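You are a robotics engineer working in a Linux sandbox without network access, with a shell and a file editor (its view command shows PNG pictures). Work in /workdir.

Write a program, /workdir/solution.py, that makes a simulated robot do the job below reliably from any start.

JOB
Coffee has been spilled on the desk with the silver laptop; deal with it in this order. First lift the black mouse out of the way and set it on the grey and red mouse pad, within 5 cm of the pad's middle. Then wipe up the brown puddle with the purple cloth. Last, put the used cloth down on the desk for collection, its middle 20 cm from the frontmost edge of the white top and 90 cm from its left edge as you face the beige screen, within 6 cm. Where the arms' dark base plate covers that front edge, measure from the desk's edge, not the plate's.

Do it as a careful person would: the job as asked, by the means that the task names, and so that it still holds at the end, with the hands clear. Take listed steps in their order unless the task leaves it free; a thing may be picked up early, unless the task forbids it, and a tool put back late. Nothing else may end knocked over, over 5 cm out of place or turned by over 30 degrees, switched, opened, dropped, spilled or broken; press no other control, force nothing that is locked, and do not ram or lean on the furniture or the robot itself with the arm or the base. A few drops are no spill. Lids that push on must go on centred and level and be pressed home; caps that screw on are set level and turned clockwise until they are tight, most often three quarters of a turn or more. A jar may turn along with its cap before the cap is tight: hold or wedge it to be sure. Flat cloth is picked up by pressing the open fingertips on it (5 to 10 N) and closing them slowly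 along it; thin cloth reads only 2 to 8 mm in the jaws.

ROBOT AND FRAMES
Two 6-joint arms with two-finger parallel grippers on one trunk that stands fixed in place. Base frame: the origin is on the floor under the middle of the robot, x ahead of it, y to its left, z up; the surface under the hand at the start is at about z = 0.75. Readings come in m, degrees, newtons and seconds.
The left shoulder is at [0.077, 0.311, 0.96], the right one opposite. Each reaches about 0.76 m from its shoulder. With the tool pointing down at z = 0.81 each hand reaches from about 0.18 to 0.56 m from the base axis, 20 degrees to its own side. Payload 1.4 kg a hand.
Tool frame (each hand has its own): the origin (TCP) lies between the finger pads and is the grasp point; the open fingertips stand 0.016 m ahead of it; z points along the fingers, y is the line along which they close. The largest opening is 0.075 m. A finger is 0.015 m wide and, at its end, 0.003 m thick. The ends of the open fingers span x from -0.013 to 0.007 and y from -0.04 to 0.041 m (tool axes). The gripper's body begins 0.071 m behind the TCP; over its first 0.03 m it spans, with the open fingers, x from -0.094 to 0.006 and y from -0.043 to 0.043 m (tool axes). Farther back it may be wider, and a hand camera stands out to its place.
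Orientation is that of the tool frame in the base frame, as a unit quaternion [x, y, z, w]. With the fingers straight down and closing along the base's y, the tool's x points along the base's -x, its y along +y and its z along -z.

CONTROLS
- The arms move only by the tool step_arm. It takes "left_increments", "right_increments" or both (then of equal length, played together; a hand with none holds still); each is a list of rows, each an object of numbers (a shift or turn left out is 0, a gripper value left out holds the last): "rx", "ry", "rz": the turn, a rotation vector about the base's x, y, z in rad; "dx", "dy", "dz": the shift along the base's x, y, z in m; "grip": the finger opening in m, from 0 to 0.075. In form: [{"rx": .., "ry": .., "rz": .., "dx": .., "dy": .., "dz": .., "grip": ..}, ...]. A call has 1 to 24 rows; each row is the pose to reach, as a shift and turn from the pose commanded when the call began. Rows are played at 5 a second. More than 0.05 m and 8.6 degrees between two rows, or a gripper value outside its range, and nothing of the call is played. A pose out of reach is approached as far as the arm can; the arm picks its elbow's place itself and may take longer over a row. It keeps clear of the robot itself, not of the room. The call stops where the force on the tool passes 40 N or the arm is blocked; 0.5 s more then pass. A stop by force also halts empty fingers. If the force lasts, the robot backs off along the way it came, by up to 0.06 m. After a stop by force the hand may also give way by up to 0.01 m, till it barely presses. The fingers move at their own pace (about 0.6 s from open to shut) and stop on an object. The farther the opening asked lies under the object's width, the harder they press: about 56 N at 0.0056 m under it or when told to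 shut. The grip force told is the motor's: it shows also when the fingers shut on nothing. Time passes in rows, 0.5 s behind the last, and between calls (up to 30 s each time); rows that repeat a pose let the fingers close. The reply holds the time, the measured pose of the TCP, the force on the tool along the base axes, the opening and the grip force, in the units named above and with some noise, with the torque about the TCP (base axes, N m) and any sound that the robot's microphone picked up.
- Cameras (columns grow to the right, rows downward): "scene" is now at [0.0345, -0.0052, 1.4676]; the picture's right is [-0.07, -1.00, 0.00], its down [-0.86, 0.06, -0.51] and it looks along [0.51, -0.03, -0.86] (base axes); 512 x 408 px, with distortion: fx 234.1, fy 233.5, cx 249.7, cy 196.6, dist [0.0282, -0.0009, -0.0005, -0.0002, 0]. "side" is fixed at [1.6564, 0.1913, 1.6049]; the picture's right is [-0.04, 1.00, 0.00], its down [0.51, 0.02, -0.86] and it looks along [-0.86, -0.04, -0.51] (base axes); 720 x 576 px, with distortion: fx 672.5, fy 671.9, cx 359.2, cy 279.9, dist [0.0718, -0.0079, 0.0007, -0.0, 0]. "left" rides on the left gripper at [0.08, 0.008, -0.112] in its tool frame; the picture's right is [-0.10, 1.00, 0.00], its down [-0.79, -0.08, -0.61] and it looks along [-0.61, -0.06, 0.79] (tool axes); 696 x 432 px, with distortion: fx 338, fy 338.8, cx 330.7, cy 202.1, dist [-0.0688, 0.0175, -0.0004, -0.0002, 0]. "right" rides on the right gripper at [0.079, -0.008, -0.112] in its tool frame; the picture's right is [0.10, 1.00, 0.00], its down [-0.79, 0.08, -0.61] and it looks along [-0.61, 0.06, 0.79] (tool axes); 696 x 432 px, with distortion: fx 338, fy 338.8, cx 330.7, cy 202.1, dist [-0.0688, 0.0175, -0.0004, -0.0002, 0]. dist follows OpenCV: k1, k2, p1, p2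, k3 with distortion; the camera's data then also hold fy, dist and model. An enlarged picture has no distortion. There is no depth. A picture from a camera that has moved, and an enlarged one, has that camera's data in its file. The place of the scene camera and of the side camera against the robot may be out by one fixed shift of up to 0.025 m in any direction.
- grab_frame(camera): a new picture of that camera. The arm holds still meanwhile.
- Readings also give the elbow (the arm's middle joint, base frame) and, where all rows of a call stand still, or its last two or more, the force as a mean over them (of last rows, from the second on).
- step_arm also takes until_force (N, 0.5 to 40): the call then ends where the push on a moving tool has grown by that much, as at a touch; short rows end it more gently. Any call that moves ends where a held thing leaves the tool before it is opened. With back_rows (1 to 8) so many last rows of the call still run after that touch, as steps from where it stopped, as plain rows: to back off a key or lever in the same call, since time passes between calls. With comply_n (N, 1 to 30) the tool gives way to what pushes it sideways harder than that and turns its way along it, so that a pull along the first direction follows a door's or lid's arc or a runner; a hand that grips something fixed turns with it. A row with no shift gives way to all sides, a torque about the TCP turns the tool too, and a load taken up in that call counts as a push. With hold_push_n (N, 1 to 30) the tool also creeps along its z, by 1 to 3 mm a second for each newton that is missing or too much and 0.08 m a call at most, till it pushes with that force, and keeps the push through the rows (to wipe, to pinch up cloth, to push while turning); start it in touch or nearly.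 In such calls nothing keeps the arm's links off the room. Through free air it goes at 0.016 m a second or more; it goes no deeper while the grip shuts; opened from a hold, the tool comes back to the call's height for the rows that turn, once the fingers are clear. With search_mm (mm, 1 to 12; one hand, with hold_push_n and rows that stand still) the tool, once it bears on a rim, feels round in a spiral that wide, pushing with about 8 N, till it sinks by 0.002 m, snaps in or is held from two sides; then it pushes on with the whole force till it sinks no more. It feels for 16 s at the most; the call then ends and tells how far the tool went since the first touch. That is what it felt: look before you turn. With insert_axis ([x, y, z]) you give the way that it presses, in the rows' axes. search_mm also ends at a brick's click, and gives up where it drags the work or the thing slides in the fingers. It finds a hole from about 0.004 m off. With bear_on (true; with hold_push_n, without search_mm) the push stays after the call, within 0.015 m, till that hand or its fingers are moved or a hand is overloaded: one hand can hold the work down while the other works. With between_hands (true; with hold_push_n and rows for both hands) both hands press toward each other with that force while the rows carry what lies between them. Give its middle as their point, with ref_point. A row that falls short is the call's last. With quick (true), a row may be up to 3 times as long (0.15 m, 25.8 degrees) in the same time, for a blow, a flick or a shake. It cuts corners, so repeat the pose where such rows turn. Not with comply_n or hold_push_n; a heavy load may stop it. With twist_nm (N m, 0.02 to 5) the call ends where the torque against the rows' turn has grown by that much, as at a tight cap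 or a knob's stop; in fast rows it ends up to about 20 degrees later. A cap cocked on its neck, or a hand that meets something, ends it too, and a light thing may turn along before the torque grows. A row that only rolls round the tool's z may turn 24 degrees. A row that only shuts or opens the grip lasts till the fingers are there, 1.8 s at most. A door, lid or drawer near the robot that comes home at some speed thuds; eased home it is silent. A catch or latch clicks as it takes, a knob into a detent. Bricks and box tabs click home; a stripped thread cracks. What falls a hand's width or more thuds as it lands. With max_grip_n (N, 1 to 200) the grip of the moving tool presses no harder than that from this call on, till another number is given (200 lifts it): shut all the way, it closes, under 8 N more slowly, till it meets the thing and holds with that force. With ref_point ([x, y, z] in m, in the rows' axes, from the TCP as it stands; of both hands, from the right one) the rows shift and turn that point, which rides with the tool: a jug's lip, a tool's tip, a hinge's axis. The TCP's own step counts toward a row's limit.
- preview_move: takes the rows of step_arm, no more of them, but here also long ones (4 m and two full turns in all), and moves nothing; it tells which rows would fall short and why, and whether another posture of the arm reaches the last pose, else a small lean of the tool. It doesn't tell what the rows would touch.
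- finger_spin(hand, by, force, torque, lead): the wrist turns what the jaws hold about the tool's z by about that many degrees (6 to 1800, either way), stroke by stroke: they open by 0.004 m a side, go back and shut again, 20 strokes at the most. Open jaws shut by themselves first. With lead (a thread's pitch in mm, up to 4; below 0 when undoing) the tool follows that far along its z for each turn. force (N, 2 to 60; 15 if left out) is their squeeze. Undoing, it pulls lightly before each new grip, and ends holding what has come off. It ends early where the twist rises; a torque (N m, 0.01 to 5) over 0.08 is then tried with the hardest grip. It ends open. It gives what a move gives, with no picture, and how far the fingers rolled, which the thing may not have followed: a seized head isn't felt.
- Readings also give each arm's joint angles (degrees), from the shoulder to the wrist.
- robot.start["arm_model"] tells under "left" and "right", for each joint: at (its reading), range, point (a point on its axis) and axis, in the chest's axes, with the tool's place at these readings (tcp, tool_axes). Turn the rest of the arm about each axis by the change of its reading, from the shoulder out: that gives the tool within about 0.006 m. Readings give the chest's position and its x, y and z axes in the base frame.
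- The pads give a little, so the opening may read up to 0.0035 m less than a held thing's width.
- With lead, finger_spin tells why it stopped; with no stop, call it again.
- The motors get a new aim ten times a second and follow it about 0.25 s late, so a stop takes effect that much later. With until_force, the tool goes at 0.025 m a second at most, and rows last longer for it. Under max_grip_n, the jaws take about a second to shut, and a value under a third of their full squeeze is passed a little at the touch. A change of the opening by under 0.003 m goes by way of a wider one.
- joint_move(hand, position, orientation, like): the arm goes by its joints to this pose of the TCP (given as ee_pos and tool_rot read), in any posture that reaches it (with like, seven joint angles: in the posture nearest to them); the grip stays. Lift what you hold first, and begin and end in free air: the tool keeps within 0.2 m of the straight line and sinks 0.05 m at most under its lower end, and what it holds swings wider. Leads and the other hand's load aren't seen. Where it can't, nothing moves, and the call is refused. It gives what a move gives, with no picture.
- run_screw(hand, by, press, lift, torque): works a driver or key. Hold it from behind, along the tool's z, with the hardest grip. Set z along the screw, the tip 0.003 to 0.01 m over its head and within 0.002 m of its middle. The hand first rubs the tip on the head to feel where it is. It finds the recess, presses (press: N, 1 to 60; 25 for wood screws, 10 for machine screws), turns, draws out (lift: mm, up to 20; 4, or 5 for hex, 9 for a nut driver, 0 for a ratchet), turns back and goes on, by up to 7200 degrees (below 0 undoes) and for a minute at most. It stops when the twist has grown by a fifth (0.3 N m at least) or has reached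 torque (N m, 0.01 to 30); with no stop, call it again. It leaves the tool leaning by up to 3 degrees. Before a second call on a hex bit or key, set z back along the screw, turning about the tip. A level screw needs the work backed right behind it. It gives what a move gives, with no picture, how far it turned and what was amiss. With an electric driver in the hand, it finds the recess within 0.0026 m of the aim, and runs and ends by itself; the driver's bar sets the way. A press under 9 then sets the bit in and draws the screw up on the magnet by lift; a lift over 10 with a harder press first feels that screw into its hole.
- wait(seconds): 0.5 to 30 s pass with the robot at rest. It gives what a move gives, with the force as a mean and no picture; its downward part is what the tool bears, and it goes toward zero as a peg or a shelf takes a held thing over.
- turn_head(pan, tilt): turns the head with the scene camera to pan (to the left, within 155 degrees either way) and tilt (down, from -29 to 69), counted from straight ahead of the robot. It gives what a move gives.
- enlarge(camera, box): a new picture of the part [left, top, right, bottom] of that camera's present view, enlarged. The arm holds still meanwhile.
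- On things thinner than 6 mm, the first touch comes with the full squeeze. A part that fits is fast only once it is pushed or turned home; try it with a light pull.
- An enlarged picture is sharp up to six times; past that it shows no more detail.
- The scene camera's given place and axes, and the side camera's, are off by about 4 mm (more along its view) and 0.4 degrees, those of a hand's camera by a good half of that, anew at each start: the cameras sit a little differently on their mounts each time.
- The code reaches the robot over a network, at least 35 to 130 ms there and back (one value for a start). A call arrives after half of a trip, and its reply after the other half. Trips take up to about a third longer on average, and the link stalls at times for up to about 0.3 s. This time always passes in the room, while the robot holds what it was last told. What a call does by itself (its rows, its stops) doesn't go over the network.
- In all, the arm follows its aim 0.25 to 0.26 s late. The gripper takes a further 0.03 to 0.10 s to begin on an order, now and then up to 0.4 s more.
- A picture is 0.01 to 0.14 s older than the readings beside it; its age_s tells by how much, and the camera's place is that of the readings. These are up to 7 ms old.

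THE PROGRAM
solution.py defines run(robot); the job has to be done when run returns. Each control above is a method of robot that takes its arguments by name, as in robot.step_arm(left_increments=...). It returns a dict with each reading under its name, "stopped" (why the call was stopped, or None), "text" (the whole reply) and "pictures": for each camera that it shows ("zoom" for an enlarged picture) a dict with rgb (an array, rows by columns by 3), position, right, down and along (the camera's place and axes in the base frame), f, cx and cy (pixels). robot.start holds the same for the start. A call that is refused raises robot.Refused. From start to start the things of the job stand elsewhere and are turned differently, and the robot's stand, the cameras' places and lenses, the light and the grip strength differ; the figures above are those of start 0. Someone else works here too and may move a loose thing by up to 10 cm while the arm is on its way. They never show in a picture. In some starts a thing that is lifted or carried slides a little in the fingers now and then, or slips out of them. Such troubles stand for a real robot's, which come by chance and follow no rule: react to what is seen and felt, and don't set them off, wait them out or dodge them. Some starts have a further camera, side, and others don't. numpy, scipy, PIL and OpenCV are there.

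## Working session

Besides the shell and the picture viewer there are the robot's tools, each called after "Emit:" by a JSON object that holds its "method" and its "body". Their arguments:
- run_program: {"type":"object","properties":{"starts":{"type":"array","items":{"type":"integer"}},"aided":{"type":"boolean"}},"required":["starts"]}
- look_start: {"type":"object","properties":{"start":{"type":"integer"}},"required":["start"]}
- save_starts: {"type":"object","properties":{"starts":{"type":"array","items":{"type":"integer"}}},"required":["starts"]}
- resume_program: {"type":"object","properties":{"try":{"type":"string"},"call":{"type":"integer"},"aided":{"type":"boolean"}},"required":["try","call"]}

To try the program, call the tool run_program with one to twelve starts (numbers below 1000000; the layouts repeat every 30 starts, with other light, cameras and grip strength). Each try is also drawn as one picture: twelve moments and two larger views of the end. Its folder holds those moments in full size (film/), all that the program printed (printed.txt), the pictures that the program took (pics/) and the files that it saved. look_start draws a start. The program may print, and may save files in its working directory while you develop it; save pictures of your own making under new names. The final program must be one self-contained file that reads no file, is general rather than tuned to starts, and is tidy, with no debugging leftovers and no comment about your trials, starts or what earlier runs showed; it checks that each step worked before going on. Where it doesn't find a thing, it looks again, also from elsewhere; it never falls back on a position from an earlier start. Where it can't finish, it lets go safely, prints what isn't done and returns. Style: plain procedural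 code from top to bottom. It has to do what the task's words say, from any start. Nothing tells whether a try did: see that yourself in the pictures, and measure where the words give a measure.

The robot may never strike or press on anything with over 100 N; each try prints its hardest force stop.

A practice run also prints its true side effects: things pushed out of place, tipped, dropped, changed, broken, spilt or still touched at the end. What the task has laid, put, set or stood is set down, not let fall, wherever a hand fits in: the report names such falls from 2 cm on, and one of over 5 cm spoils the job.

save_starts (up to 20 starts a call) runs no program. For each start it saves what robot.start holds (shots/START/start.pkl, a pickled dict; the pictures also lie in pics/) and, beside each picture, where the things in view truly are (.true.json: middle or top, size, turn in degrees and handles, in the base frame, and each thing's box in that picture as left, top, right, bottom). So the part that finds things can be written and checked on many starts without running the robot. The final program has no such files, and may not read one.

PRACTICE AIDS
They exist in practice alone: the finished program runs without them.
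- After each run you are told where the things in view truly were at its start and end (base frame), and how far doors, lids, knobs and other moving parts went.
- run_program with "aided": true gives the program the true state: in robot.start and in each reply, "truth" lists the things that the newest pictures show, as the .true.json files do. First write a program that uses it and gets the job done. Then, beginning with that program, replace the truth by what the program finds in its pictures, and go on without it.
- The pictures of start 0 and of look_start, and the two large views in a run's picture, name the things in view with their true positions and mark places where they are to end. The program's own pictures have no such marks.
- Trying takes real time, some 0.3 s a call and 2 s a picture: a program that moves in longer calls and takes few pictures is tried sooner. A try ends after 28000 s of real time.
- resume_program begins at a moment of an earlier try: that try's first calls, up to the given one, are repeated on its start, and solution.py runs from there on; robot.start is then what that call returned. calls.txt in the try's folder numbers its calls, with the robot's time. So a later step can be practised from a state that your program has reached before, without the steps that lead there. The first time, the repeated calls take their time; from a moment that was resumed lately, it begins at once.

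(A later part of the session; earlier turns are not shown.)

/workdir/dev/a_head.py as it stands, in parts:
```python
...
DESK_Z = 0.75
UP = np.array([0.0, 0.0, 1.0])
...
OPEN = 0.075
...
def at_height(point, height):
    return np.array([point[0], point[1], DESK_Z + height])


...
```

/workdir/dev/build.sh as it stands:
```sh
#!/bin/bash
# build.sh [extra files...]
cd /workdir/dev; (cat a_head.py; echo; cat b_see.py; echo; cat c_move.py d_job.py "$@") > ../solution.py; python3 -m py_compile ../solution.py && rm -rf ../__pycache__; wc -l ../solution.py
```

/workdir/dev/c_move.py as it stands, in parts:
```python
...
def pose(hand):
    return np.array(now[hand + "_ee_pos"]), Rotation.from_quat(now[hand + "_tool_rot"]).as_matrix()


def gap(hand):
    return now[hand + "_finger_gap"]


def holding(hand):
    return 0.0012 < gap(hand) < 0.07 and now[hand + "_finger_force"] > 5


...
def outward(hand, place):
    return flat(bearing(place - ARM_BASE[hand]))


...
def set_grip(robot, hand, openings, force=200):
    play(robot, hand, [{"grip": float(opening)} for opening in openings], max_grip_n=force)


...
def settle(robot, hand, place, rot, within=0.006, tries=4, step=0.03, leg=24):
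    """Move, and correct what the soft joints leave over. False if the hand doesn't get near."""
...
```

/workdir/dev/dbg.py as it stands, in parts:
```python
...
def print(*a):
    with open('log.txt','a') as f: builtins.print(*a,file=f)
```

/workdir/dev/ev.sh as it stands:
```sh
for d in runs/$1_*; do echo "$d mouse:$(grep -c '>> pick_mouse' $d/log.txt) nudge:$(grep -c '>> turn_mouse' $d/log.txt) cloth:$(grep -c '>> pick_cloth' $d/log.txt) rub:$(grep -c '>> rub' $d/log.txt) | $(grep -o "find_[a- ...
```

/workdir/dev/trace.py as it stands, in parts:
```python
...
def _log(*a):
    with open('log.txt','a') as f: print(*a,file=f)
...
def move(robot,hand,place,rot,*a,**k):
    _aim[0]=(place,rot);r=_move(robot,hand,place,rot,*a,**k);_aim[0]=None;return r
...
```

```bash
cd /workdir; bash dev/ev.sh 013; for d in runs/013_*; do echo $d; grep -E '>> (turn|pick)_mouse' $d/log.txt | cut -c1-95; done
```

```text
runs/013_start100 mouse:1 nudge:1 cloth:0 rub:0 | 
runs/013_start105 mouse:1 nudge:1 cloth:0 rub:0 | 
runs/013_start107 mouse:1 nudge:1 cloth:0 rub:0 | 
runs/013_start135 mouse:1 nudge:1 cloth:0 rub:0 | 
runs/013_start150 mouse:1 nudge:1 cloth:0 rub:0 | 
runs/013_start155 mouse:1 nudge:2 cloth:0 rub:0 | 
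runs/013_start184 mouse:1 nudge:1 cloth:0 rub:0 | 
runs/013_start61 mouse:1 nudge:1 cloth:0 rub:0 | 
runs/013_start100
>> turn_mouse ['left', {'middle': [0.5335, 0.3097, 0.75], 'axis': -94.7807, 'score': 0.9167}, {
>> pick_mouse ['left', {'middle': [0.5586, 0.2873, 0.75], 'axis': -118.3521, 'score': 0.8889}, 
runs/013_start105
>> turn_mouse ['left', {'middle': [0.6092, 0.3508, 0.75], 'axis': -81.7094, 'score': 0.8958}, {
>> pick_mouse ['left', {'middle': [0.6383, 0.3837, 0.75], 'axis': -48.962, 'score': 0.9306}, {'
runs/013_start107
>> turn_mouse ['left', {'middle': [0.5972, 0.2328, 0.75], 'axis': 75.2856, 'score': 0.9236}, {'
>> pick_mouse ['left', {'middle': [0.6264, 0.2037, 0.75], 'axis': 60.4959, 'score': 0.9236}, {'
runs/013_start135
>> turn_mouse ['left', {'middle': [0.6088, 0.3513, 0.75], 'axis': -81.9527, 'score': 0.9028}, {
>> pick_mouse ['left', {'middle': [0.6333, 0.369, 0.75], 'axis': -63.6955, 'score': 0.9444}, {'
runs/013_start150
>> turn_mouse ['left', {'middle': [0.5971, 0.2634, 0.75], 'axis': -114.1479, 'score': 0.9306}, 
>> pick_mouse ['left', {'middle': [0.6245, 0.232, 0.75], 'axis': -138.4024, 'score': 0.9444}, {
runs/013_start155
>> turn_mouse ['left', {'middle': [0.6936, 0.1608, 0.75], 'axis': 48.1179, 'score': 0.9028}, {'
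>> turn_mouse ['left', {'middle': [0.703, 0.1788, 0.75], 'axis': 43.3965, 'score': 0.8889}, {'a
>> pick_mouse ['left', {'middle': [0.7096, 0.1984, 0.75], 'axis': 32.8599, 'score': 0.8819}, {'
runs/013_start184
>> turn_mouse ['left', {'middle': [0.6959, 0.0554, 0.75], 'axis': 119.3886, 'score': 0.8472}, {
>> pick_mouse ['left', {'middle': [0.689, 0.0389, 0.75], 'axis': 136.9784, 'score': 0.8611}, {'
runs/013_start61
>> turn_mouse ['left', {'middle': [0.5556, 0.2487, 0.75], 'axis': -78.9856, 'score': 0.9236}, {
>> pick_mouse ['left', {'middle': [0.5881, 0.2696, 0.75], 'axis': -58.0828, 'score': 0.9444}, {
```

```bash
cd /workdir/dev; cat > faults.py <<'E'

_F={}
def _once(k):
    if _F.get(k): 
        _F[k]=False;_log('!! FAULT',k);return True
    return False
def _drop(robot,hand,force):
    set_grip(robot,hand,[OPEN,OPEN],force)
    p,R=pose(hand); move(robot,hand,p+0.03*UP,R)
    set_grip(robot,hand,[0,0,0],force)
_cm=carry_mouse
def carry_mouse(robot,hand,grasp,goal):
    if _once('mouse_drop'):
        s,R=pose(hand); settle(robot,hand,s+0.025*UP,R,0.004,step=0.012)
        move(robot,hand,at_height(s+0.35*(goal-s)-0.02*outward(hand,goal),s[2]-DESK_Z+0.025),R,step=0.02)
        _drop(robot,hand,30)
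        _log('gap after drop',gap(hand),holding(hand)); return
    _cm(robot,hand,grasp,goal)
_smp=see_mouse_and_pad
def see_mouse_and_pad(robot,pic):
    r=_smp(robot,pic)
    if r is not None and _once('mouse_stale'):
        r[0]['middle']=r[0]['middle']+_F['shift']
    return r
_fc=find_cloth
def find_cloth(pic):
    r=_fc(pic)
    if r is not None and _once('cloth_stale'):
        r['middle']=r['middle']+_F['shift']; r['cells']=np.roll(r['cells'],(_F['shift'][:2]/0.002).astype(int),(0,1))
    return r
_rub=rub
def rub(robot,hand,wet,pad):
    if _once('cloth_drop_before'): _drop(robot,hand,200)
    r=_rub(robot,hand,wet,pad)
    if r and _once('cloth_drop_after'): _drop(robot,hand,200)
    return r
_ruc=rub_until_clean
def rub_until_clean(robot,hand,puddle,pad):
    r=_ruc(robot,hand,puddle,pad)
    if r and _once('cloth_drop_end'): _drop(robot,hand,200)
    return r
_run=run
def run(robot):
    k=int(abs(robot.start['left_ee_pos'][0])*1e4)%2
    if k: _F.update(mouse_stale=1,shift=np.array([-0.04,0.05,0]),cloth_drop_before=1,cloth_drop_end=1)
    else: _F.update(mouse_drop=1,cloth_stale=1,shift=np.array([-0.04,0.05,0]),cloth_drop_after=1)
    print('faults',list(_F))
    _run(robot)
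E
./build.sh trace.py faults.py
```

```text
1100 ../solution.py
```

Emit:
{"method": "run_program", "body": {"starts": [62,63,71,72,76,214]}}

```text
start 62: the program ran to its end; ended at 284 s after 197 calls; force stops 0; side effects: none; picture: runs/014_start62/film.png
truly, at the start (base frame, m): mouse middle [0.656, 0.222, 0.768], turned 28.0 degrees; mouse pad middle [0.593, -0.054, 0.751], its own corners [[0.488, 0.073, 0.752], [0.488, -0.18, 0.752], [0.699, -0.18, 0.752], [0.699, 0.072, 0.752]], 100% lying open; purple cloth middle [0.622, -0.333, 0.757], its own corners [[0.722, -0.418, 0.752], [0.724, -0.413, 0.755], [0.723, -0.409, 0.759], [0.71, -0.418, 0.763]], 26% lying open; desk front strip top [0.246, 0.295, 0.75], turned -90.0 degrees; USB stick middle [0.45, 0.694, 0.754], turned 0.0 degrees; surface cleaner bottle trigger middle [0.641, 0.721, 0.93], turned to -0.0 degrees (shut 0.0, open 20.0); surface cleaner bottle middle [0.63, 0.75, 0.862], turned 110.0 degrees; left mouse button middle [0.63, 0.243, 0.774], turned to -0.0 degrees (shut 0.0, open 2.0); scroll wheel middle [0.641, 0.249, 0.774], turned to 0.0 degrees (shut 0.0, open 360.0)
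truly, at the end (base frame, m): mouse middle [0.589, -0.059, 0.77], turned 63.0 degrees; mouse pad middle [0.593, -0.054, 0.751], its own corners [[0.49, 0.073, 0.752], [0.488, -0.18, 0.752], [0.699, -0.18, 0.752], [0.698, 0.073, 0.752]], 100% lying open; purple cloth middle [0.314, -0.075, 0.771], its own corners [[0.381, -0.16, 0.752], [0.42, -0.087, 0.752], [0.423, -0.091, 0.755], [0.419, -0.103, 0.76]], 19% lying open; desk front strip top [0.246, 0.295, 0.75], turned -90.0 degrees; USB stick middle [0.45, 0.694, 0.754], turned 0.0 degrees
truly, parts that move: surface cleaner bottle trigger turns from 0 (shut) to 20 (open) degrees: -0 at the start, -0 to -0 on the way, -0 at the end; left mouse button turns from 0 (shut) to 2 (open) degrees: -0 at the start, -0 to -0 on the way, -0 at the end; scroll wheel turns from 0 (shut) to 360 (open) degrees: 0 at the start, 0 to 0 on the way, 0 at the end; right mouse button turns from 0 (shut) to 2 (open) degrees: -0 at the start, -0 to 0.5 on the way, -0 at the end; laptop lid turns from 0 (shut) to 130 (open) degrees: -0 at the start, -0 to -0 on the way, -0 at the end
faults ['mouse_drop', 'cloth_stale', 'shift', 'cloth_drop_after']
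Done: mouse on the pad, coffee wiped up, cloth put down.

start 63: the program ran to its end; ended at 233 s after 161 calls; force stops 0; side effects: none; picture: runs/014_start63/film.png
truly, at the start (base frame, m): mouse middle [0.651, 0.13, 0.768], turned -100.0 degrees; mouse pad middle [0.593, -0.054, 0.751], its own corners [[0.488, 0.073, 0.752], [0.488, -0.18, 0.752], [0.699, -0.18, 0.752], [0.699, 0.072, 0.752]], 100% lying open; purple cloth middle [0.622, -0.333, 0.757], its own corners [[0.722, -0.418, 0.752], [0.724, -0.413, 0.755], [0.723, -0.409, 0.759], [0.71, -0.418, 0.763]], 26% lying open; desk front strip top [0.246, 0.295, 0.75], turned -90.0 degrees; USB stick middle [0.45, 0.694, 0.754], turned 0.0 degrees; surface cleaner bottle trigger middle [0.641, 0.721, 0.93], turned to -0.0 degrees (shut 0.0, open 20.0); surface cleaner bottle middle [0.63, 0.75, 0.862], turned 110.0 degrees
truly, at the end (base frame, m): mouse middle [0.603, -0.049, 0.77], turned -125.0 degrees; mouse pad middle [0.593, -0.054, 0.751], its own corners [[0.488, 0.073, 0.752], [0.488, -0.18, 0.752], [0.699, -0.18, 0.752], [0.699, 0.072, 0.752]], 100% lying open; purple cloth middle [0.314, -0.047, 0.774], its own corners [[0.391, -0.003, 0.752], [0.407, 0.001, 0.752], [0.423, -0.017, 0.752], [0.427, -0.034, 0.755]], 18% lying open; desk front strip top [0.246, 0.295, 0.75], turned -90.0 degrees; USB stick middle [0.45, 0.694, 0.754], turned 0.0 degrees
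truly, parts that move: surface cleaner bottle trigger turns from 0 (shut) to 20 (open) degrees: -0 at the start, -0 to -0 on the way, -0 at the end; right mouse button turns from 0 (shut) to 2 (open) degrees: -0 at the start, -0 to -0 on the way, -0 at the end; scroll wheel turns from 0 (shut) to 360 (open) degrees: 0 at the start, 0 to 0 on the way, 0 at the end; left mouse button turns from 0 (shut) to 2 (open) degrees: -0 at the start, -0 to -0 on the way, -0 at the end; laptop lid turns from 0 (shut) to 130 (open) degrees: -0 at the start, -0 to -0 on the way, -0 at the end
faults ['mouse_stale', 'shift', 'cloth_drop_before', 'cloth_drop_end']
Done: mouse on the pad, coffee wiped up, cloth put down.

start 71: the program ran to its end; ended at 261 s after 206 calls; force stops 0; side effects: none; picture: runs/014_start71/film.png
truly, at the start (base frame, m): mouse middle [0.543, 0.339, 0.768], turned -142.0 degrees; mouse pad middle [0.593, -0.004, 0.751], its own corners [[0.488, 0.123, 0.752], [0.488, -0.13, 0.752], [0.699, -0.13, 0.752], [0.699, 0.122, 0.752]], 100% lying open; purple cloth middle [0.622, -0.283, 0.757], its own corners [[0.722, -0.368, 0.752], [0.724, -0.363, 0.755], [0.723, -0.359, 0.759], [0.71, -0.368, 0.763]], 26% lying open; desk front strip top [0.246, 0.345, 0.75], turned -90.0 degrees; right mouse button middle [0.551, 0.305, 0.773], turned to -0.0 degrees (shut 0.0, open 2.0); scroll wheel middle [0.562, 0.314, 0.774], turned to 0.0 degrees (shut 0.0, open 360.0); USB stick middle [0.45, 0.744, 0.754], turned 0.0 degrees; left mouse button middle [0.573, 0.322, 0.774], turned to -0.0 degrees (shut 0.0, open 2.0)
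truly, at the end (base frame, m): mouse middle [0.603, 0.012, 0.77], turned -118.0 degrees; mouse pad middle [0.594, -0.004, 0.751], its own corners [[0.488, 0.122, 0.752], [0.488, -0.13, 0.752], [0.699, -0.13, 0.752], [0.699, 0.122, 0.752]], 100% lying open; purple cloth middle [0.271, 0.247, 0.774], its own corners [[0.329, 0.27, 0.755], [0.315, 0.276, 0.753], [0.324, 0.294, 0.752], [0.346, 0.32, 0.769]], 16% lying open; desk front strip top [0.246, 0.345, 0.75], turned -90.0 degrees
truly, parts that move: right mouse button turns from 0 (shut) to 2 (open) degrees: -0 at the start, -0 to -0 on the way, -0 at the end; scroll wheel turns from 0 (shut) to 360 (open) degrees: 0 at the start, 0 to 0 on the way, -0 at the end; left mouse button turns from 0 (shut) to 2 (open) degrees: -0 at the start, -0 to -0 on the way, -0 at the end; surface cleaner bottle trigger turns from 0 (shut) to 20 (open) degrees: -0 at the start, -0 to -0 on the way, -0 at the end; laptop lid turns from 0 (shut) to 130 (open) degrees: -0 at the start, -0 to -0 on the way, -0 at the end
faults ['mouse_stale', 'shift', 'cloth_drop_before', 'cloth_drop_end']
Not done: the cloth is not at the collection spot.

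start 72: the program ran to its end; ended at 231 s after 156 calls; force stops 0; side effects: none; picture: runs/014_start72/film.png
truly, at the start (base frame, m): mouse middle [0.64, 0.196, 0.768], turned 41.0 degrees; mouse pad middle [0.593, -0.104, 0.751], its own corners [[0.488, 0.023, 0.752], [0.488, -0.23, 0.752], [0.699, -0.23, 0.752], [0.699, 0.022, 0.752]], 100% lying open; purple cloth middle [0.622, -0.383, 0.757], its own corners [[0.722, -0.468, 0.752], [0.724, -0.463, 0.755], [0.723, -0.459, 0.759], [0.71, -0.468, 0.763]], 26% lying open; desk front strip top [0.246, 0.245, 0.75], turned -90.0 degrees; USB stick middle [0.45, 0.644, 0.754], turned 0.0 degrees; surface cleaner bottle trigger middle [0.641, 0.671, 0.93], turned to -0.0 degrees (shut 0.0, open 20.0); surface cleaner bottle middle [0.63, 0.7, 0.862], turned 110.0 degrees; left mouse button middle [0.609, 0.211, 0.774], turned to -0.0 degrees (shut 0.0, open 2.0); scroll wheel middle [0.62, 0.219, 0.774], turned to -0.0 degrees (shut 0.0, open 360.0); right mouse button middle [0.631, 0.229, 0.773], turned to -0.0 degrees (shut 0.0, open 2.0)
truly, at the end (base frame, m): mouse middle [0.603, -0.098, 0.77], turned 56.0 degrees; mouse pad middle [0.593, -0.104, 0.751], its own corners [[0.488, 0.023, 0.752], [0.488, -0.23, 0.752], [0.699, -0.23, 0.752], [0.699, 0.022, 0.752]], 100% lying open; purple cloth middle [0.31, -0.094, 0.768], its own corners [[0.374, -0.121, 0.752], [0.422, -0.084, 0.752], [0.426, -0.086, 0.754], [0.424, -0.107, 0.752]], 20% lying open; desk front strip top [0.246, 0.245, 0.75], turned -90.0 degrees; USB stick middle [0.45, 0.644, 0.754], turned 0.0 degrees
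truly, parts that move: surface cleaner bottle trigger turns from 0 (shut) to 20 (open) degrees: -0 at the start, -0 to -0 on the way, -0 at the end; left mouse button turns from 0 (shut) to 2 (open) degrees: -0 at the start, -0 to -0 on the way, -0 at the end; scroll wheel turns from 0 (shut) to 360 (open) degrees: -0 at the start, -0 to -0 on the way, 0 at the end; right mouse button turns from 0 (shut) to 2 (open) degrees: -0 at the start, -0 to -0 on the way, -0 at the end; laptop lid turns from 0 (shut) to 130 (open) degrees: -0 at the start, -0 to -0 on the way, -0 at the end
faults ['mouse_drop', 'cloth_stale', 'shift', 'cloth_drop_after']
Done: mouse on the pad, coffee wiped up, cloth put down.

start 76: the program ran to its end; ended at 226 s after 165 calls; force stops 0; side effects: none; picture: runs/014_start76/film.png
truly, at the start (base frame, m): mouse middle [0.662, 0.322, 0.768], turned -136.0 degrees; mouse pad middle [0.643, -0.053, 0.751], its own corners [[0.538, 0.073, 0.752], [0.538, -0.18, 0.752], [0.749, -0.18, 0.752], [0.749, 0.073, 0.752]], 100% lying open; purple cloth middle [0.672, -0.333, 0.757], its own corners [[0.772, -0.418, 0.752], [0.774, -0.412, 0.755], [0.773, -0.409, 0.759], [0.76, -0.418, 0.763]], 26% lying open; desk front strip top [0.296, 0.295, 0.75], turned -90.0 degrees; USB stick middle [0.5, 0.695, 0.754], turned 0.0 degrees
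truly, at the end (base frame, m): mouse middle [0.652, -0.051, 0.77], turned -123.0 degrees; mouse pad middle [0.644, -0.054, 0.751], its own corners [[0.539, 0.073, 0.752], [0.538, -0.18, 0.752], [0.749, -0.18, 0.752], [0.749, 0.073, 0.752]], 100% lying open; purple cloth middle [0.381, -0.059, 0.771], its own corners [[0.474, -0.114, 0.752], [0.474, -0.06, 0.752], [0.484, -0.078, 0.753], [0.481, -0.09, 0.757]], 18% lying open; desk front strip top [0.296, 0.295, 0.75], turned -90.0 degrees
truly, parts that move: right mouse button turns from 0 (shut) to 2 (open) degrees: -0 at the start, -0 to -0 on the way, -0 at the end; scroll wheel turns from 0 (shut) to 360 (open) degrees: 0 at the start, 0 to 0 on the way, 0 at the end; left mouse button turns from 0 (shut) to 2 (open) degrees: -0 at the start, -0 to -0 on the way, -0 at the end; surface cleaner bottle trigger turns from 0 (shut) to 20 (open) degrees: -0 at the start, -0 to -0 on the way, -0 at the end; laptop lid turns from 0 (shut) to 130 (open) degrees: -0 at the start, -0 to -0 on the way, -0 at the end
faults ['mouse_drop', 'cloth_stale', 'shift', 'cloth_drop_after']
Done: mouse on the pad, coffee wiped up, cloth put down.

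start 214: the program ran to its end; ended at 51 s after 46 calls; force stops 0; side effects: none; picture: runs/014_start214/film.png
truly, at the start (base frame, m): mouse middle [0.693, 0.055, 0.768], turned 30.0 degrees; mouse pad middle [0.594, -0.104, 0.751], its own corners [[0.609, 0.06, 0.752], [0.43, -0.119, 0.752], [0.579, -0.267, 0.752], [0.757, -0.089, 0.752]], 100% lying open; purple cloth middle [0.416, -0.322, 0.757], its own corners [[0.427, -0.453, 0.752], [0.432, -0.45, 0.755], [0.434, -0.447, 0.759], [0.419, -0.444, 0.763]], 26% lying open; desk front strip top [0.595, 0.388, 0.75], turned -135.0 degrees; left mouse button middle [0.666, 0.076, 0.774], turned to -0.0 degrees (shut 0.0, open 2.0); scroll wheel middle [0.678, 0.082, 0.774], turned to -0.0 degrees (shut 0.0, open 360.0); right mouse button middle [0.69, 0.09, 0.773], turned to -0.0 degrees (shut 0.0, open 2.0); pen cup middle [0.683, -0.451, 0.8], turned -135.0 degrees
truly, at the end (base frame, m): mouse middle [0.686, 0.035, 0.768], turned 48.0 degrees; mouse pad middle [0.594, -0.104, 0.751], its own corners [[0.609, 0.06, 0.752], [0.43, -0.119, 0.752], [0.579, -0.267, 0.752], [0.757, -0.089, 0.752]], 100% lying open; purple cloth middle [0.416, -0.322, 0.757], its own corners [[0.427, -0.453, 0.752], [0.432, -0.45, 0.755], [0.434, -0.447, 0.759], [0.419, -0.444, 0.763]], 26% lying open; desk front strip top [0.595, 0.388, 0.75], turned -135.0 degrees
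truly, parts that move: left mouse button turns from 0 (shut) to 2 (open) degrees: -0 at the start, -0 to -0 on the way, -0 at the end; scroll wheel turns from 0 (shut) to 360 (open) degrees: -0 at the start, -0 to -0 on the way, 0 at the end; right mouse button turns from 0 (shut) to 2 (open) degrees: -0 at the start, -0 to -0 on the way, -0 at the end; laptop lid turns from 0 (shut) to 130 (open) degrees: -0 at the start, -0 to -0 on the way, -0 at the end
faults ['mouse_drop', 'cloth_stale', 'shift', 'cloth_drop_after']
Not done: the mouse is not on the middle of its pad, so the coffee is not wiped up nor the cloth put down.
```

```bash
cd /workdir; bash dev/ev.sh 014; echo; tail -32 runs/014_start214/log.txt | cut -c1-230; echo; grep -n 'FAULT' runs/014_start71/log.txt; awk '/FAULT cloth_drop_end/{f=1} f' runs/014_start71/log.txt | cut -c1-230 | head -50
```

```text
runs/014_start214 mouse:0 nudge:1 cloth:0 rub:0 |  6 find_mouse None 1 find_pad None 
runs/014_start62 mouse:4 nudge:0 cloth:3 rub:3 |  2 find_hand_shift None 6 find_mouse None 12 out of reach 1 still_there False 
runs/014_start63 mouse:2 nudge:0 cloth:3 rub:4 |  1 find_hand_shift None 4 find_mouse None 
runs/014_start71 mouse:3 nudge:0 cloth:7 rub:4 |  1 find_hand_shift None 2 left the tool 41 out of reach 
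runs/014_start72 mouse:2 nudge:0 cloth:3 rub:3 |  3 out of reach 1 still_there False 
runs/014_start76 mouse:2 nudge:0 cloth:3 rub:3 |  1 still_there False 

    15.8 l n=5 p=[0.69  0.146 0.829] e=[-10.5   0.8   0.3] lat=-5.4 er=0.5 tilt=46 F=[-14.6, 2.1, 0.0] gap=0.0 gf=40.6  
    17.5 l n=5 p=[0.694 0.146 0.768] e=[-6.5  0.7 -0.2] lat=-3.2 er=0.5 tilt=45 F=[-7.0, 1.6, 2.5] gap=0.0 gf=40.2  
    18.9 l n=4 p=[0.692 0.121 0.77 ] e=[2.6 3.7 1.9] lat=4.4 er=0.7 tilt=46 F=[-5.9, 1.5, 2.3] gap=0.0 gf=41.1  
    19.7 l n=1 p=[0.692 0.119 0.771] e=[3.  1.7 2.2] lat=3.0 er=0.6 tilt=46 F=[10.1, -1.3, -0.3] gap=0.0 gf=40.6  
    20.5 l n=1 p=[0.693 0.118 0.77 ] e=[3.1 1.1 1.6] lat=2.6 er=0.8 tilt=46 F=[5.5, 0.2, 1.4] gap=0.0 gf=40.5  
    22.5 l n=7 p=[0.667 0.094 0.77 ] e=[7.3 0.9 1.5] lat=4.9 er=1.8 tilt=47 F=[9.0, 0.2, -0.4] gap=0.0 gf=40.6  
    23.6 l n=2 p=[0.664 0.101 0.77 ] e=[ -3.5 -11.5   1.1] lat=-11.4 er=1.0 tilt=46 F=[-4.4, 0.6, 0.7] gap=0.0 gf=40.6  
    24.6 l n=2 p=[0.661 0.109 0.768] e=[-6.1 -3.1 -1.1] lat=-6.0 er=1.5 tilt=45 F=[-8.4, -0.1, 1.7] gap=0.0 gf=41.4  
    25.4 l n=1 p=[0.663 0.115 0.768] e=[-3.9  2.5 -0.9] lat=-0.2 er=1.3 tilt=45 F=[-7.7, 0.0, 1.8] gap=0.0 gf=40.6  
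<< turn_mouse True 0.3s
    27.4 l n=7 p=[0.658 0.119 0.865] e=[ -4.7   4.8 -24.9] lat=2.7 er=2.3 tilt=42 F=[7.3, -2.3, -2.2] gap=0.0 gf=40.4  
    31.2 l n=16 p=[0.26  0.405 1.012] e=[ 5.9  1.7 12.4] lat=-1.2 er=1.1 tilt=1 F=[4.4, 0.4, 2.7] gap=0.0 gf=40.5  
    32.6 l n=1 p=[0.259 0.405 1.013]  tilt=1 F=[0.9, 0.0, -0.1] gap=0.0751 gf=0.0  
  = find_pad {'middle': [0.5968, -0.1051, 0.75], 'axis': 45.0313} 0.2s
  = find_mouse_roughly [{'middle': [0.6584, 0.0386, 0.75], 'axis': 104.3563}] 0.2s
  = find_mouse None 0.3s
    34.9 l n=4 p=[0.199 0.469 1.002] e=[-2.3  0.1  1.9] lat=1.8 er=0.5 tilt=0 F=[-0.8, -2.9, -1.1] gap=0.0751 gf=0.0  
    36.3 r n=4 p=[ 0.201 -0.469  1.002] e=[-0.5 -0.2  1.9] lat=-0.5 er=0.5 tilt=0 F=[1.0, -1.0, -0.5] gap=0.075 gf=0.1  
  = find_pad {'middle': [0.5947, -0.1073, 0.75], 'axis': 44.9813} 0.2s
  = find_mouse_roughly [{'middle': [0.6517, 0.0401, 0.75], 'axis': 89.3225}, {'middle': [0.2416, 0.2964, 0.75], 'axis': 132.1235}] 0.2s
  = find_mouse None 0.3s
  = find_mouse None 0.3s
  = find_pad {'middle': [0.5984, -0.1044, 0.75], 'axis': 44.9795} 0.2s
  = find_mouse_roughly [{'middle': [0.6644, 0.0407, 0.75], 'axis': 87.1273}] 0.2s
  = find_mouse None 0.3s
    45.0 l n=12 p=[0.258 0.208 0.997] e=[-1.5  1.  -2.6] lat=0.3 er=0.7 tilt=1 F=[-1.3, 0.6, -1.3] gap=0.0751 gf=0.1  
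  = find_pad None 0.1s
  = find_mouse_roughly [{'middle': [0.7005, -0.4278, 0.75], 'axis': 77.2451}, {'middle': [0.7683, 0.2875, 0.75], 'axis': 63.9244}] 0.2s
  = find_mouse None 0.3s
  = find_mouse None 0.2s
    48.5 l n=9 p=[0.255 0.402 1.   ] e=[ 0.8 -1.1  0.2] lat=-1.3 er=0.8 tilt=1 F=[-5.0, -2.9, -3.9] gap=0.0751 gf=0.1  
    51.4 r n=4 p=[ 0.252 -0.402  1.   ] e=[-1.9  1.4  0.5] lat=0.3 er=0.7 tilt=0 F=[0.2, -1.1, 0.4] gap=0.075 gf=0.0  

13:!! FAULT mouse_stale
134:!! FAULT cloth_drop_before
236:!! FAULT cloth_drop_end
!! FAULT cloth_drop_end
    217.5 l n=2 p=[0.246 0.241 0.915]  tilt=21 F=[1.9, -0.9, 1.5] gap=0.0749 gf=0.0  
    218.6 l n=2 p=[0.245 0.241 0.94 ] e=[-1.2  0.5 -4.9] lat=0.1 er=0.4 tilt=20 F=[1.1, -0.7, -4.2] gap=0.0749 gf=0.1  
    220.1 l n=3 p=[0.245 0.241 0.942]  tilt=20 F=[0.8, 0.3, -1.3] gap=0.0 gf=46.7  
>> lay_cloth ['left', [0.3075, 0.0174, 0.75]]
<< lay_cloth None 0.0s
    222.8 l n=10 p=[0.253 0.401 1.004] e=[-1.2 -2.2  4.4] lat=-1.3 er=1.2 tilt=1 F=[-4.5, -4.2, -3.2] gap=0.0 gf=45.8  
    223.9 l n=1 p=[0.253 0.402 1.004]  tilt=1 F=[-2.9, -2.6, -2.6] gap=0.0748 gf=0.1  
  = find_cloth {'middle': [0.2795, 0.2556, 0.75]} 0.1s
>> pick_cloth ['left', {'middle': [0.2795, 0.2556, 0.75]}]
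    226.3 l n=10 p=[0.249 0.295 0.9  ] e=[ 4.1 32.5 30.1] lat=32.7 er=10.6 tilt=15 F=[4.7, 2.4, 1.4] gap=0.0748 gf=0.1  ["left hand out of reach, approached as far as the arm can: row 8 (row 8: the arm would meet the robot's body;
    227.0 l n=5 p=[0.249 0.295 0.9  ] e=[-15.7  36.1  90.2] lat=32.2 er=10.4 tilt=15 F=[3.4, 0.1, 0.4] gap=0.0748 gf=0.0  ["left hand out of reach, approached as far as the arm can: row 1 (row 1: the arm would meet the robot's bod
    227.8 l n=5 p=[0.249 0.294 0.9  ] e=[-15.7  36.   90.2] lat=32.1 er=10.4 tilt=15 F=[2.1, 0.8, 1.7] gap=0.0748 gf=0.1  ["left hand out of reach, approached as far as the arm can: row 1 (row 1: the arm would meet the robot's bod
    228.6 l n=5 p=[0.249 0.294 0.9  ] e=[-15.8  36.   90.2] lat=32.1 er=10.4 tilt=15 F=[2.9, 1.6, 0.1] gap=0.0748 gf=0.1  ["left hand out of reach, approached as far as the arm can: row 1 (row 1: the arm would meet the robot's bod
    229.3 l n=5 p=[0.249 0.294 0.9  ] e=[-15.8  36.   90.2] lat=32.1 er=10.4 tilt=15 F=[1.7, 1.4, 0.9] gap=0.0748 gf=0.1  ["left hand out of reach, approached as far as the arm can: row 1 (row 1: the arm would meet the robot's bod
<< pick_cloth False 0.0s
    231.3 l n=7 p=[0.254 0.402 0.996] e=[-0.7 -1.2 -3.9] lat=-0.7 er=1.1 tilt=1 F=[-3.1, -1.7, -2.8] gap=0.0748 gf=0.0  
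  = find_cloth {'middle': [0.2794, 0.2556, 0.75]} 0.1s
>> pick_cloth ['left', {'middle': [0.2794, 0.2556, 0.75]}]
    233.8 l n=10 p=[0.249 0.292 0.9  ] e=[ 4.1 29.9 29.5] lat=30.2 er=10.1 tilt=15 F=[2.8, -0.3, -0.2] gap=0.0748 gf=0.0  ["left hand out of reach, approached as far as the arm can: row 9 (row 9: the arm would meet the robot's bod
    234.6 l n=5 p=[0.249 0.292 0.9  ] e=[-15.6  33.9  89.5] lat=30.1 er=10.1 tilt=15 F=[2.5, 0.4, 0.9] gap=0.0748 gf=0.0  ["left hand out of reach, approached as far as the arm can: row 1 (row 1: the arm would meet the robot's bod
    235.4 l n=5 p=[0.249 0.292 0.9  ] e=[-15.6  33.9  89.5] lat=30.1 er=10.1 tilt=15 F=[3.5, 0.7, 1.0] gap=0.0748 gf=0.0  ["left hand out of reach, approached as far as the arm can: row 1 (row 1: the arm would meet the robot's bod
    236.1 l n=5 p=[0.249 0.292 0.9  ] e=[-15.6  33.9  89.5] lat=30.1 er=10.1 tilt=15 F=[2.0, 1.1, 0.5] gap=0.0748 gf=0.1  ["left hand out of reach, approached as far as the arm can: row 1 (row 1: the arm would meet the robot's bod
    236.9 l n=5 p=[0.249 0.292 0.9  ] e=[-15.6  33.9  89.5] lat=30.1 er=10.1 tilt=15 F=[2.5, 0.6, 0.7] gap=0.0748 gf=0.1  ["left hand out of reach, approached as far as the arm can: row 1 (row 1: the arm would meet the robot's bod
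<< pick_cloth False 0.0s
    238.9 l n=7 p=[0.254 0.402 0.996] e=[-0.7 -0.8 -4.3] lat=-0.3 er=1.2 tilt=1 F=[-4.0, -3.3, -4.2] gap=0.0748 gf=0.0  
  = find_cloth {'middle': [0.2795, 0.2555, 0.75]} 0.1s
>> pick_cloth ['left', {'middle': [0.2795, 0.2555, 0.75]}]
    241.2 l n=10 p=[0.248 0.298 0.902] e=[ 3.3 35.  32.2] lat=35.0 er=11.2 tilt=15 F=[3.7, 0.4, 1.7] gap=0.0748 gf=0.0  ["left hand out of reach, approached as far as the arm can: row 8 (row 8: the arm would meet the robot's body;
    242.0 l n=6 p=[0.247 0.297 0.901] e=[-17.5  38.4  90.7] lat=34.1 er=11.1 tilt=15 F=[1.4, 0.9, 1.6] gap=0.0748 gf=0.1  ["left hand out of reach, approached as far as the arm can: row 1 (row 1: the arm would meet the robot's bod
    242.7 l n=6 p=[0.247 0.297 0.901] e=[-17.6  38.4  90.7] lat=34.1 er=11.1 tilt=15 F=[2.3, 1.4, 2.3] gap=0.0748 gf=0.1  ["left hand out of reach, approached as far as the arm can: row 1 (row 1: the arm would meet the robot's bod
    243.5 l n=6 p=[0.247 0.297 0.901] e=[-17.6  38.4  90.7] lat=34.1 er=11.1 tilt=15 F=[1.7, 1.3, -0.1] gap=0.0748 gf=0.1  ["left hand out of reach, approached as far as the arm can: row 1 (row 1: the arm would meet the robot's bo
    244.3 l n=6 p=[0.247 0.297 0.901] e=[-17.6  38.4  90.7] lat=34.1 er=11.1 tilt=15 F=[2.7, 0.3, 0.3] gap=0.0748 gf=0.1  ["left hand out of reach, approached as far as the arm can: row 1 (row 1: the arm would meet the robot's bod
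<< pick_cloth False 0.0s
    246.2 l n=7 p=[0.256 0.402 1.001] e=[ 1.5 -1.5  1. ] lat=-2.0 er=1.2 tilt=1 F=[-3.6, -3.3, -3.7] gap=0.0748 gf=0.0  
  = find_cloth {'middle': [0.2794, 0.2555, 0.75]} 0.1s
>> pick_cloth ['left', {'middle': [0.2794, 0.2555, 0.75]}]
    248.6 l n=10 p=[0.248 0.298 0.9  ] e=[ 3.  35.4 29.7] lat=35.3 er=10.8 tilt=15 F=[4.8, 1.3, 2.5] gap=0.0748 gf=0.1  ["left hand out of reach, approached as far as the arm can: row 8 (row 8: the arm would meet the robot's body;
    249.3 l n=5 p=[0.248 0.298 0.899] e=[-17.1  39.1  89.4] lat=35.0 er=10.8 tilt=15 F=[1.6, 0.4, 1.5] gap=0.0748 gf=0.0  ["left hand out of reach, approached as far as the arm can: row 1 (row 1: the arm would meet the robot's bod
    250.1 l n=5 p=[0.248 0.298 0.899] e=[-17.1  39.1  89.4] lat=35.0 er=10.8 tilt=15 F=[2.9, 0.8, 1.4] gap=0.0748 gf=0.1  ["left hand out of reach, approached as far as the arm can: row 1 (row 1: the arm would meet the robot's bod
    250.9 l n=5 p=[0.248 0.298 0.899] e=[-17.1  39.1  89.3] lat=35.0 er=10.8 tilt=15 F=[2.6, 0.3, 0.9] gap=0.0748 gf=0.1  ["left hand out of reach, approached as far as the arm can: row 1 (row 1: the arm would meet the robot's bod
    251.7 l n=5 p=[0.248 0.298 0.899] e=[-17.1  39.1  89.3] lat=35.0 er=10.8 tilt=15 F=[2.1, 1.2, -0.1] gap=0.0748 gf=0.0  ["left hand out of reach, approached as far as the arm can: row 1 (row 1: the arm would meet the robot's bo
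<< pick_cloth False 0.0s
    253.6 l n=7 p=[0.254 0.401 0.998] e=[-0.4 -2.3 -2. ] lat=-1.8 er=1.1 tilt=0 F=[-3.5, -2.9, -3.3] gap=0.0748 gf=0.1  
  = find_cloth {'middle': [0.2794, 0.2554, 0.75]} 0.1s
>> pick_cloth ['left', {'middle': [0.2794, 0.2554, 0.75]}]
    256.1 l n=10 p=[0.249 0.295 0.9  ] e=[ 4.2 33.  29.9] lat=33.2 er=10.3 tilt=15 F=[2.9, 0.3, 1.6] gap=0.0748 gf=0.2  ["left hand out of reach, approached as far as the arm can: row 8 (row 8: the arm would meet the robot's body;
    256.9 l n=5 p=[0.249 0.295 0.9  ] e=[-15.5  37.   89.8] lat=33.2 er=10.5 tilt=15 F=[2.9, 0.9, 1.1] gap=0.0748 gf=0.1  ["left hand out of reach, approached as far as the arm can: row 1 (row 1: the arm would meet the robot's bod
    257.7 l n=5 p=[0.249 0.295 0.9  ] e=[-15.5  37.   89.8] lat=33.2 er=10.5 tilt=15 F=[2.7, 0.1, 1.8] gap=0.0748 gf=0.0  ["left hand out of reach, approached as far as the arm can: row 1 (row 1: the arm would meet the robot's bod
    258.4 l n=5 p=[0.249 0.295 0.9  ] e=[-15.6  37.   89.8] lat=33.1 er=10.5 tilt=15 F=[2.4, 0.6, 0.9] gap=0.0748 gf=0.1  ["left hand out of reach, approached as far as the arm can: row 1 (row 1: the arm would meet the robot's bod
```

```bash
cd /workdir; ls runs/014_start214/pics | grep png; ls runs/014_start71/pics | grep png | tail -14
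```

```text
000_left.png
000_right.png
000_scene.png
000_side.png
005_scene.png
006_scene.png
007_zoom.png
008_zoom.png
009_zoom.png
012_left.png
014_left.png
031_zoom.png
032_zoom.png
037_scene.png
038_zoom.png
039_zoom.png
040_zoom.png
042_scene.png
043_zoom.png
044_zoom.png
046_left.png
047_zoom.png
048_zoom.png
052_scene.png
097_zoom.png
101_zoom.png
119_zoom.png
120_zoom.png
124_zoom.png
158_zoom.png
176_zoom.png
194_zoom.png
201_zoom.png
208_zoom.png
216_zoom.png
224_zoom.png
231_zoom.png
239_zoom.png
```

```bash
cd /workdir; python3 - <<'E'
import cv2,numpy as np
ims=[cv2.resize(cv2.imread(f'runs/014_start214/pics/{n}.png'),(640,512)) for n in ('008_zoom','031_zoom','032_zoom','038_zoom')]
cv2.imwrite('/tmp/m.png',np.vstack([np.hstack(ims[:2]),np.hstack(ims[2:])]))
E
grep -v '^    ' runs/014_start62/log.txt | cut -c1-200 | grep -v 'find_room\|tilt' | head -60; grep -o "out of reach[^]]*" runs/014_start62/log.txt runs/014_start72/log.txt | cut -c1-200 | sort | uniq -c; grep 'left the tool' runs/014_start71/log.txt | cut -c1-300
```

```text
  = find_head_error [0.0077, 0.0006, -0.0071, 0.0013, 0.0011, 0.0031] 0.0s
  = find_desk None 0.2s
  = find_pad {'middle': [0.594, -0.054, 0.75], 'axis': 89.9261} 0.2s
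  = find_standing_things 171pts@[0.736, 0.879, 0.75] 0.2s
  = find_desk {'axis': -0.1115, 'spot': [0.3082, -0.0488, 0.75], 'standing': '171pts@[0.736, 0.879, 0.75]'} 0.3s
  = find_pad {'middle': [0.5947, -0.054, 0.75], 'axis': 89.8871} 0.2s
  = find_mouse_roughly [{'middle': [0.6394, 0.2191, 0.75], 'axis': 116.4527}, {'middle': [0.3068, -0.4352, 0.75], 'axis': 127.5544}] 0.2s
  = find_mouse {'middle': [0.6552, 0.2216, 0.75], 'axis': 117.9355, 'score': 0.9444} 0.3s
  = find_mouse None 0.3s
  = plan_grasp {'place': [0.651, 0.2295, 0.768], 'pitch': 45.0, 'along': -0.009} 0.0s
>> pick_mouse ['left', {'middle': [0.6552, 0.2216, 0.75], 'axis': 117.9355, 'score': 0.9444}, {'place': [0.651, 0.2295, 0.768], 'pitch': 45.0, 'along': -0.009}, {'axis': -0.1115, 'spot': [0.3082, -0.0
  = hand_fit [[-0.0069, 0.0022, 0.0025, -0.342], 0.8611]
  = find_hand_shift [-0.0069, 0.0022, 0.0025] 0.1s
  = hand_fit [[0.0071, 0.016, 0.029, -0.0092], 0.4722]
  = find_hand_shift None 0.1s
<< pick_mouse False 0.3s
  = find_pad {'middle': [0.5947, -0.054, 0.75], 'axis': 89.847} 0.2s
  = find_mouse_roughly [{'middle': [0.639, 0.2194, 0.75], 'axis': 115.4325}, {'middle': [0.3067, -0.4356, 0.75], 'axis': 126.5679}] 0.2s
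  = find_mouse {'middle': [0.6552, 0.2216, 0.75], 'axis': 117.9799, 'score': 0.9444} 0.2s
  = find_mouse None 0.3s
  = plan_grasp {'place': [0.651, 0.2295, 0.768], 'pitch': 45.0, 'along': -0.009} 0.0s
>> pick_mouse ['left', {'middle': [0.6552, 0.2216, 0.75], 'axis': 117.9799, 'score': 0.9444}, {'place': [0.651, 0.2295, 0.768], 'pitch': 45.0, 'along': -0.009}, {'axis': -0.1115, 'spot': [0.3082, -0.0
  = hand_fit [[-0.0069, 0.003, 0.0029, 0.6775], 0.8681]
  = find_hand_shift [-0.0069, 0.003, 0.0029] 0.1s
  = hand_fit [[0.0026, -0.0017, 0.0112, 0.1789], 0.125]
  = find_hand_shift None 0.1s
<< pick_mouse False 0.3s
  = find_pad {'middle': [0.5947, -0.054, 0.75], 'axis': 89.9006} 0.2s
  = find_mouse_roughly [{'middle': [0.6429, 0.2256, 0.75], 'axis': 103.7411}, {'middle': [0.3069, -0.436, 0.75], 'axis': 126.6675}] 0.2s
  = find_mouse {'middle': [0.655, 0.2215, 0.75], 'axis': 117.975, 'score': 0.9444} 0.3s
  = find_mouse None 0.3s
  = plan_grasp {'place': [0.6508, 0.2294, 0.768], 'pitch': 45.0, 'along': -0.009} 0.0s
>> pick_mouse ['left', {'middle': [0.655, 0.2215, 0.75], 'axis': 117.975, 'score': 0.9444}, {'place': [0.6508, 0.2294, 0.768], 'pitch': 45.0, 'along': -0.009}, {'axis': -0.1115, 'spot': [0.3082, -0.04
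  = hand_fit [[-0.0071, 0.0022, 0.0028, 0.0399], 0.8472]
  = find_hand_shift [-0.0071, 0.0022, 0.0028] 0.1s
  = hand_fit [[-0.0113, 0.0006, 0.0017, -0.1648], 0.8125]
  = find_hand_shift [-0.0113, 0.0006, 0.0017] 0.1s
>> touch_down ['left', [0.6621, 0.2288, 0.7663], 'rot', 0.025]
<< touch_down None 0.0s
<< pick_mouse True 0.3s
!! FAULT mouse_drop
gap after drop 0.0 False
  = find_pad {'middle': [0.5948, -0.0537, 0.75], 'axis': 89.9023} 0.2s
  = find_mouse_roughly [{'middle': [0.5815, 0.1304, 0.75], 'axis': 115.6853}, {'middle': [0.3061, -0.4344, 0.75], 'axis': 127.5175}] 0.2s
  = find_mouse {'middle': [0.5959, 0.1304, 0.75], 'axis': 119.5756, 'score': 0.9306} 0.3s
  = find_mouse None 0.3s
  = plan_grasp {'place': [0.5915, 0.1382, 0.768], 'pitch': 40.0, 'along': -0.009} 0.0s
>> pick_mouse ['left', {'middle': [0.5959, 0.1304, 0.75], 'axis': 119.5756, 'score': 0.9306}, {'place': [0.5915, 0.1382, 0.768], 'pitch': 40.0, 'along': -0.009}, {'axis': -0.1115, 'spot': [0.3082, -0.
  = hand_fit [[-0.0063, 0.0045, 0.0108, 0.4827], 0.7361]
  = find_hand_shift [-0.0063, 0.0045, 0.0108] 0.1s
  = hand_fit [[-0.0054, 0.0024, 0.0089, 0.2402], 0.7361]
  = find_hand_shift [-0.0054, 0.0024, 0.0089] 0.1s
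>> touch_down ['left', [0.5969, 0.1358, 0.7591], 'rot', 0.025]
<< touch_down None 0.0s
<< pick_mouse True 0.3s
>> carry_mouse ['left', {'place': [0.5915, 0.1382, 0.768], 'pitch': 40.0, 'along': -0.009}, [0.5948, -0.0537, 0.75]]
<< carry_mouse None 0.0s
>> touch_down ['left', [0.5892, -0.0481, 0.7724], 'rot', 0.06]
<< touch_down None 0.0s
  = find_pad {'middle': [0.5948, -0.0539, 0.75], 'axis': 89.9233} 0.1s
      1 runs/014_start62/log.txt:out of reach, approached as far as the arm can: row 1 (row 1: the arm would meet the robot's body; short by 0.017 m and 1.0 degrees)"
      3 runs/014_start62/log.txt:out of reach, approached as far as the arm can: row 1 (row 1: the arm would meet the robot's body; short by 0.018 m and 0.0 degrees)"
      2 runs/014_start62/log.txt:out of reach, approached as far as the arm can: row 1 (row 1: the arm would meet the robot's body; short by 0.018 m and 1.0 degrees)"
      3 runs/014_start62/log.txt:out of reach, approached as far as the arm can: row 1 (row 1: the arm would meet the robot's body; short by 0.019 m and 1.0 degrees)"
      1 runs/014_start62/log.txt:out of reach, approached as far as the arm can: row 6 (row 6: the arm would meet the robot's body; short by 0.008 m and 0.0 degrees)"
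      1 runs/014_start62/log.txt:out of reach, approached as far as the arm can: row 8 (row 8: the arm would meet the robot's body; short by 0.005 m and 0.0 degrees)"
      1 runs/014_start62/log.txt:out of reach, approached as far as the arm can: row 8 (row 8: the arm would meet the robot's body; short by 0.011 m and 0.0 degrees)"
      1 runs/014_start72/log.txt:out of reach, approached as far as the arm can: row 8 (row 8: the arm would meet the robot's body; short by 0.007 m and 0.0 degrees)"
      1 runs/014_start72/log.txt:out of reach, approached as far as the arm can: row 8 (row 8: the arm would meet the robot's body; short by 0.008 m and 0.0 degrees)"
      1 runs/014_start72/log.txt:out of reach, approached as far as the arm can: row 9 (row 9: the arm would meet the robot's body; short by 0.007 m and 0.0 degrees)"
    52.1 l n=5 p=[0.558 0.25  0.815] e=[-31.9 248.4   9. ] lat=200.8 er=18.8 tilt=34 F=[-1.6, -0.7, -0.5] gap=0.0307 gf=0.1 stopped in row 5 (left hand): the held thing left the tool; the commanded pose is now the measured one ['stopped in row 5 (left hand): the held thing left the tool; the command
```

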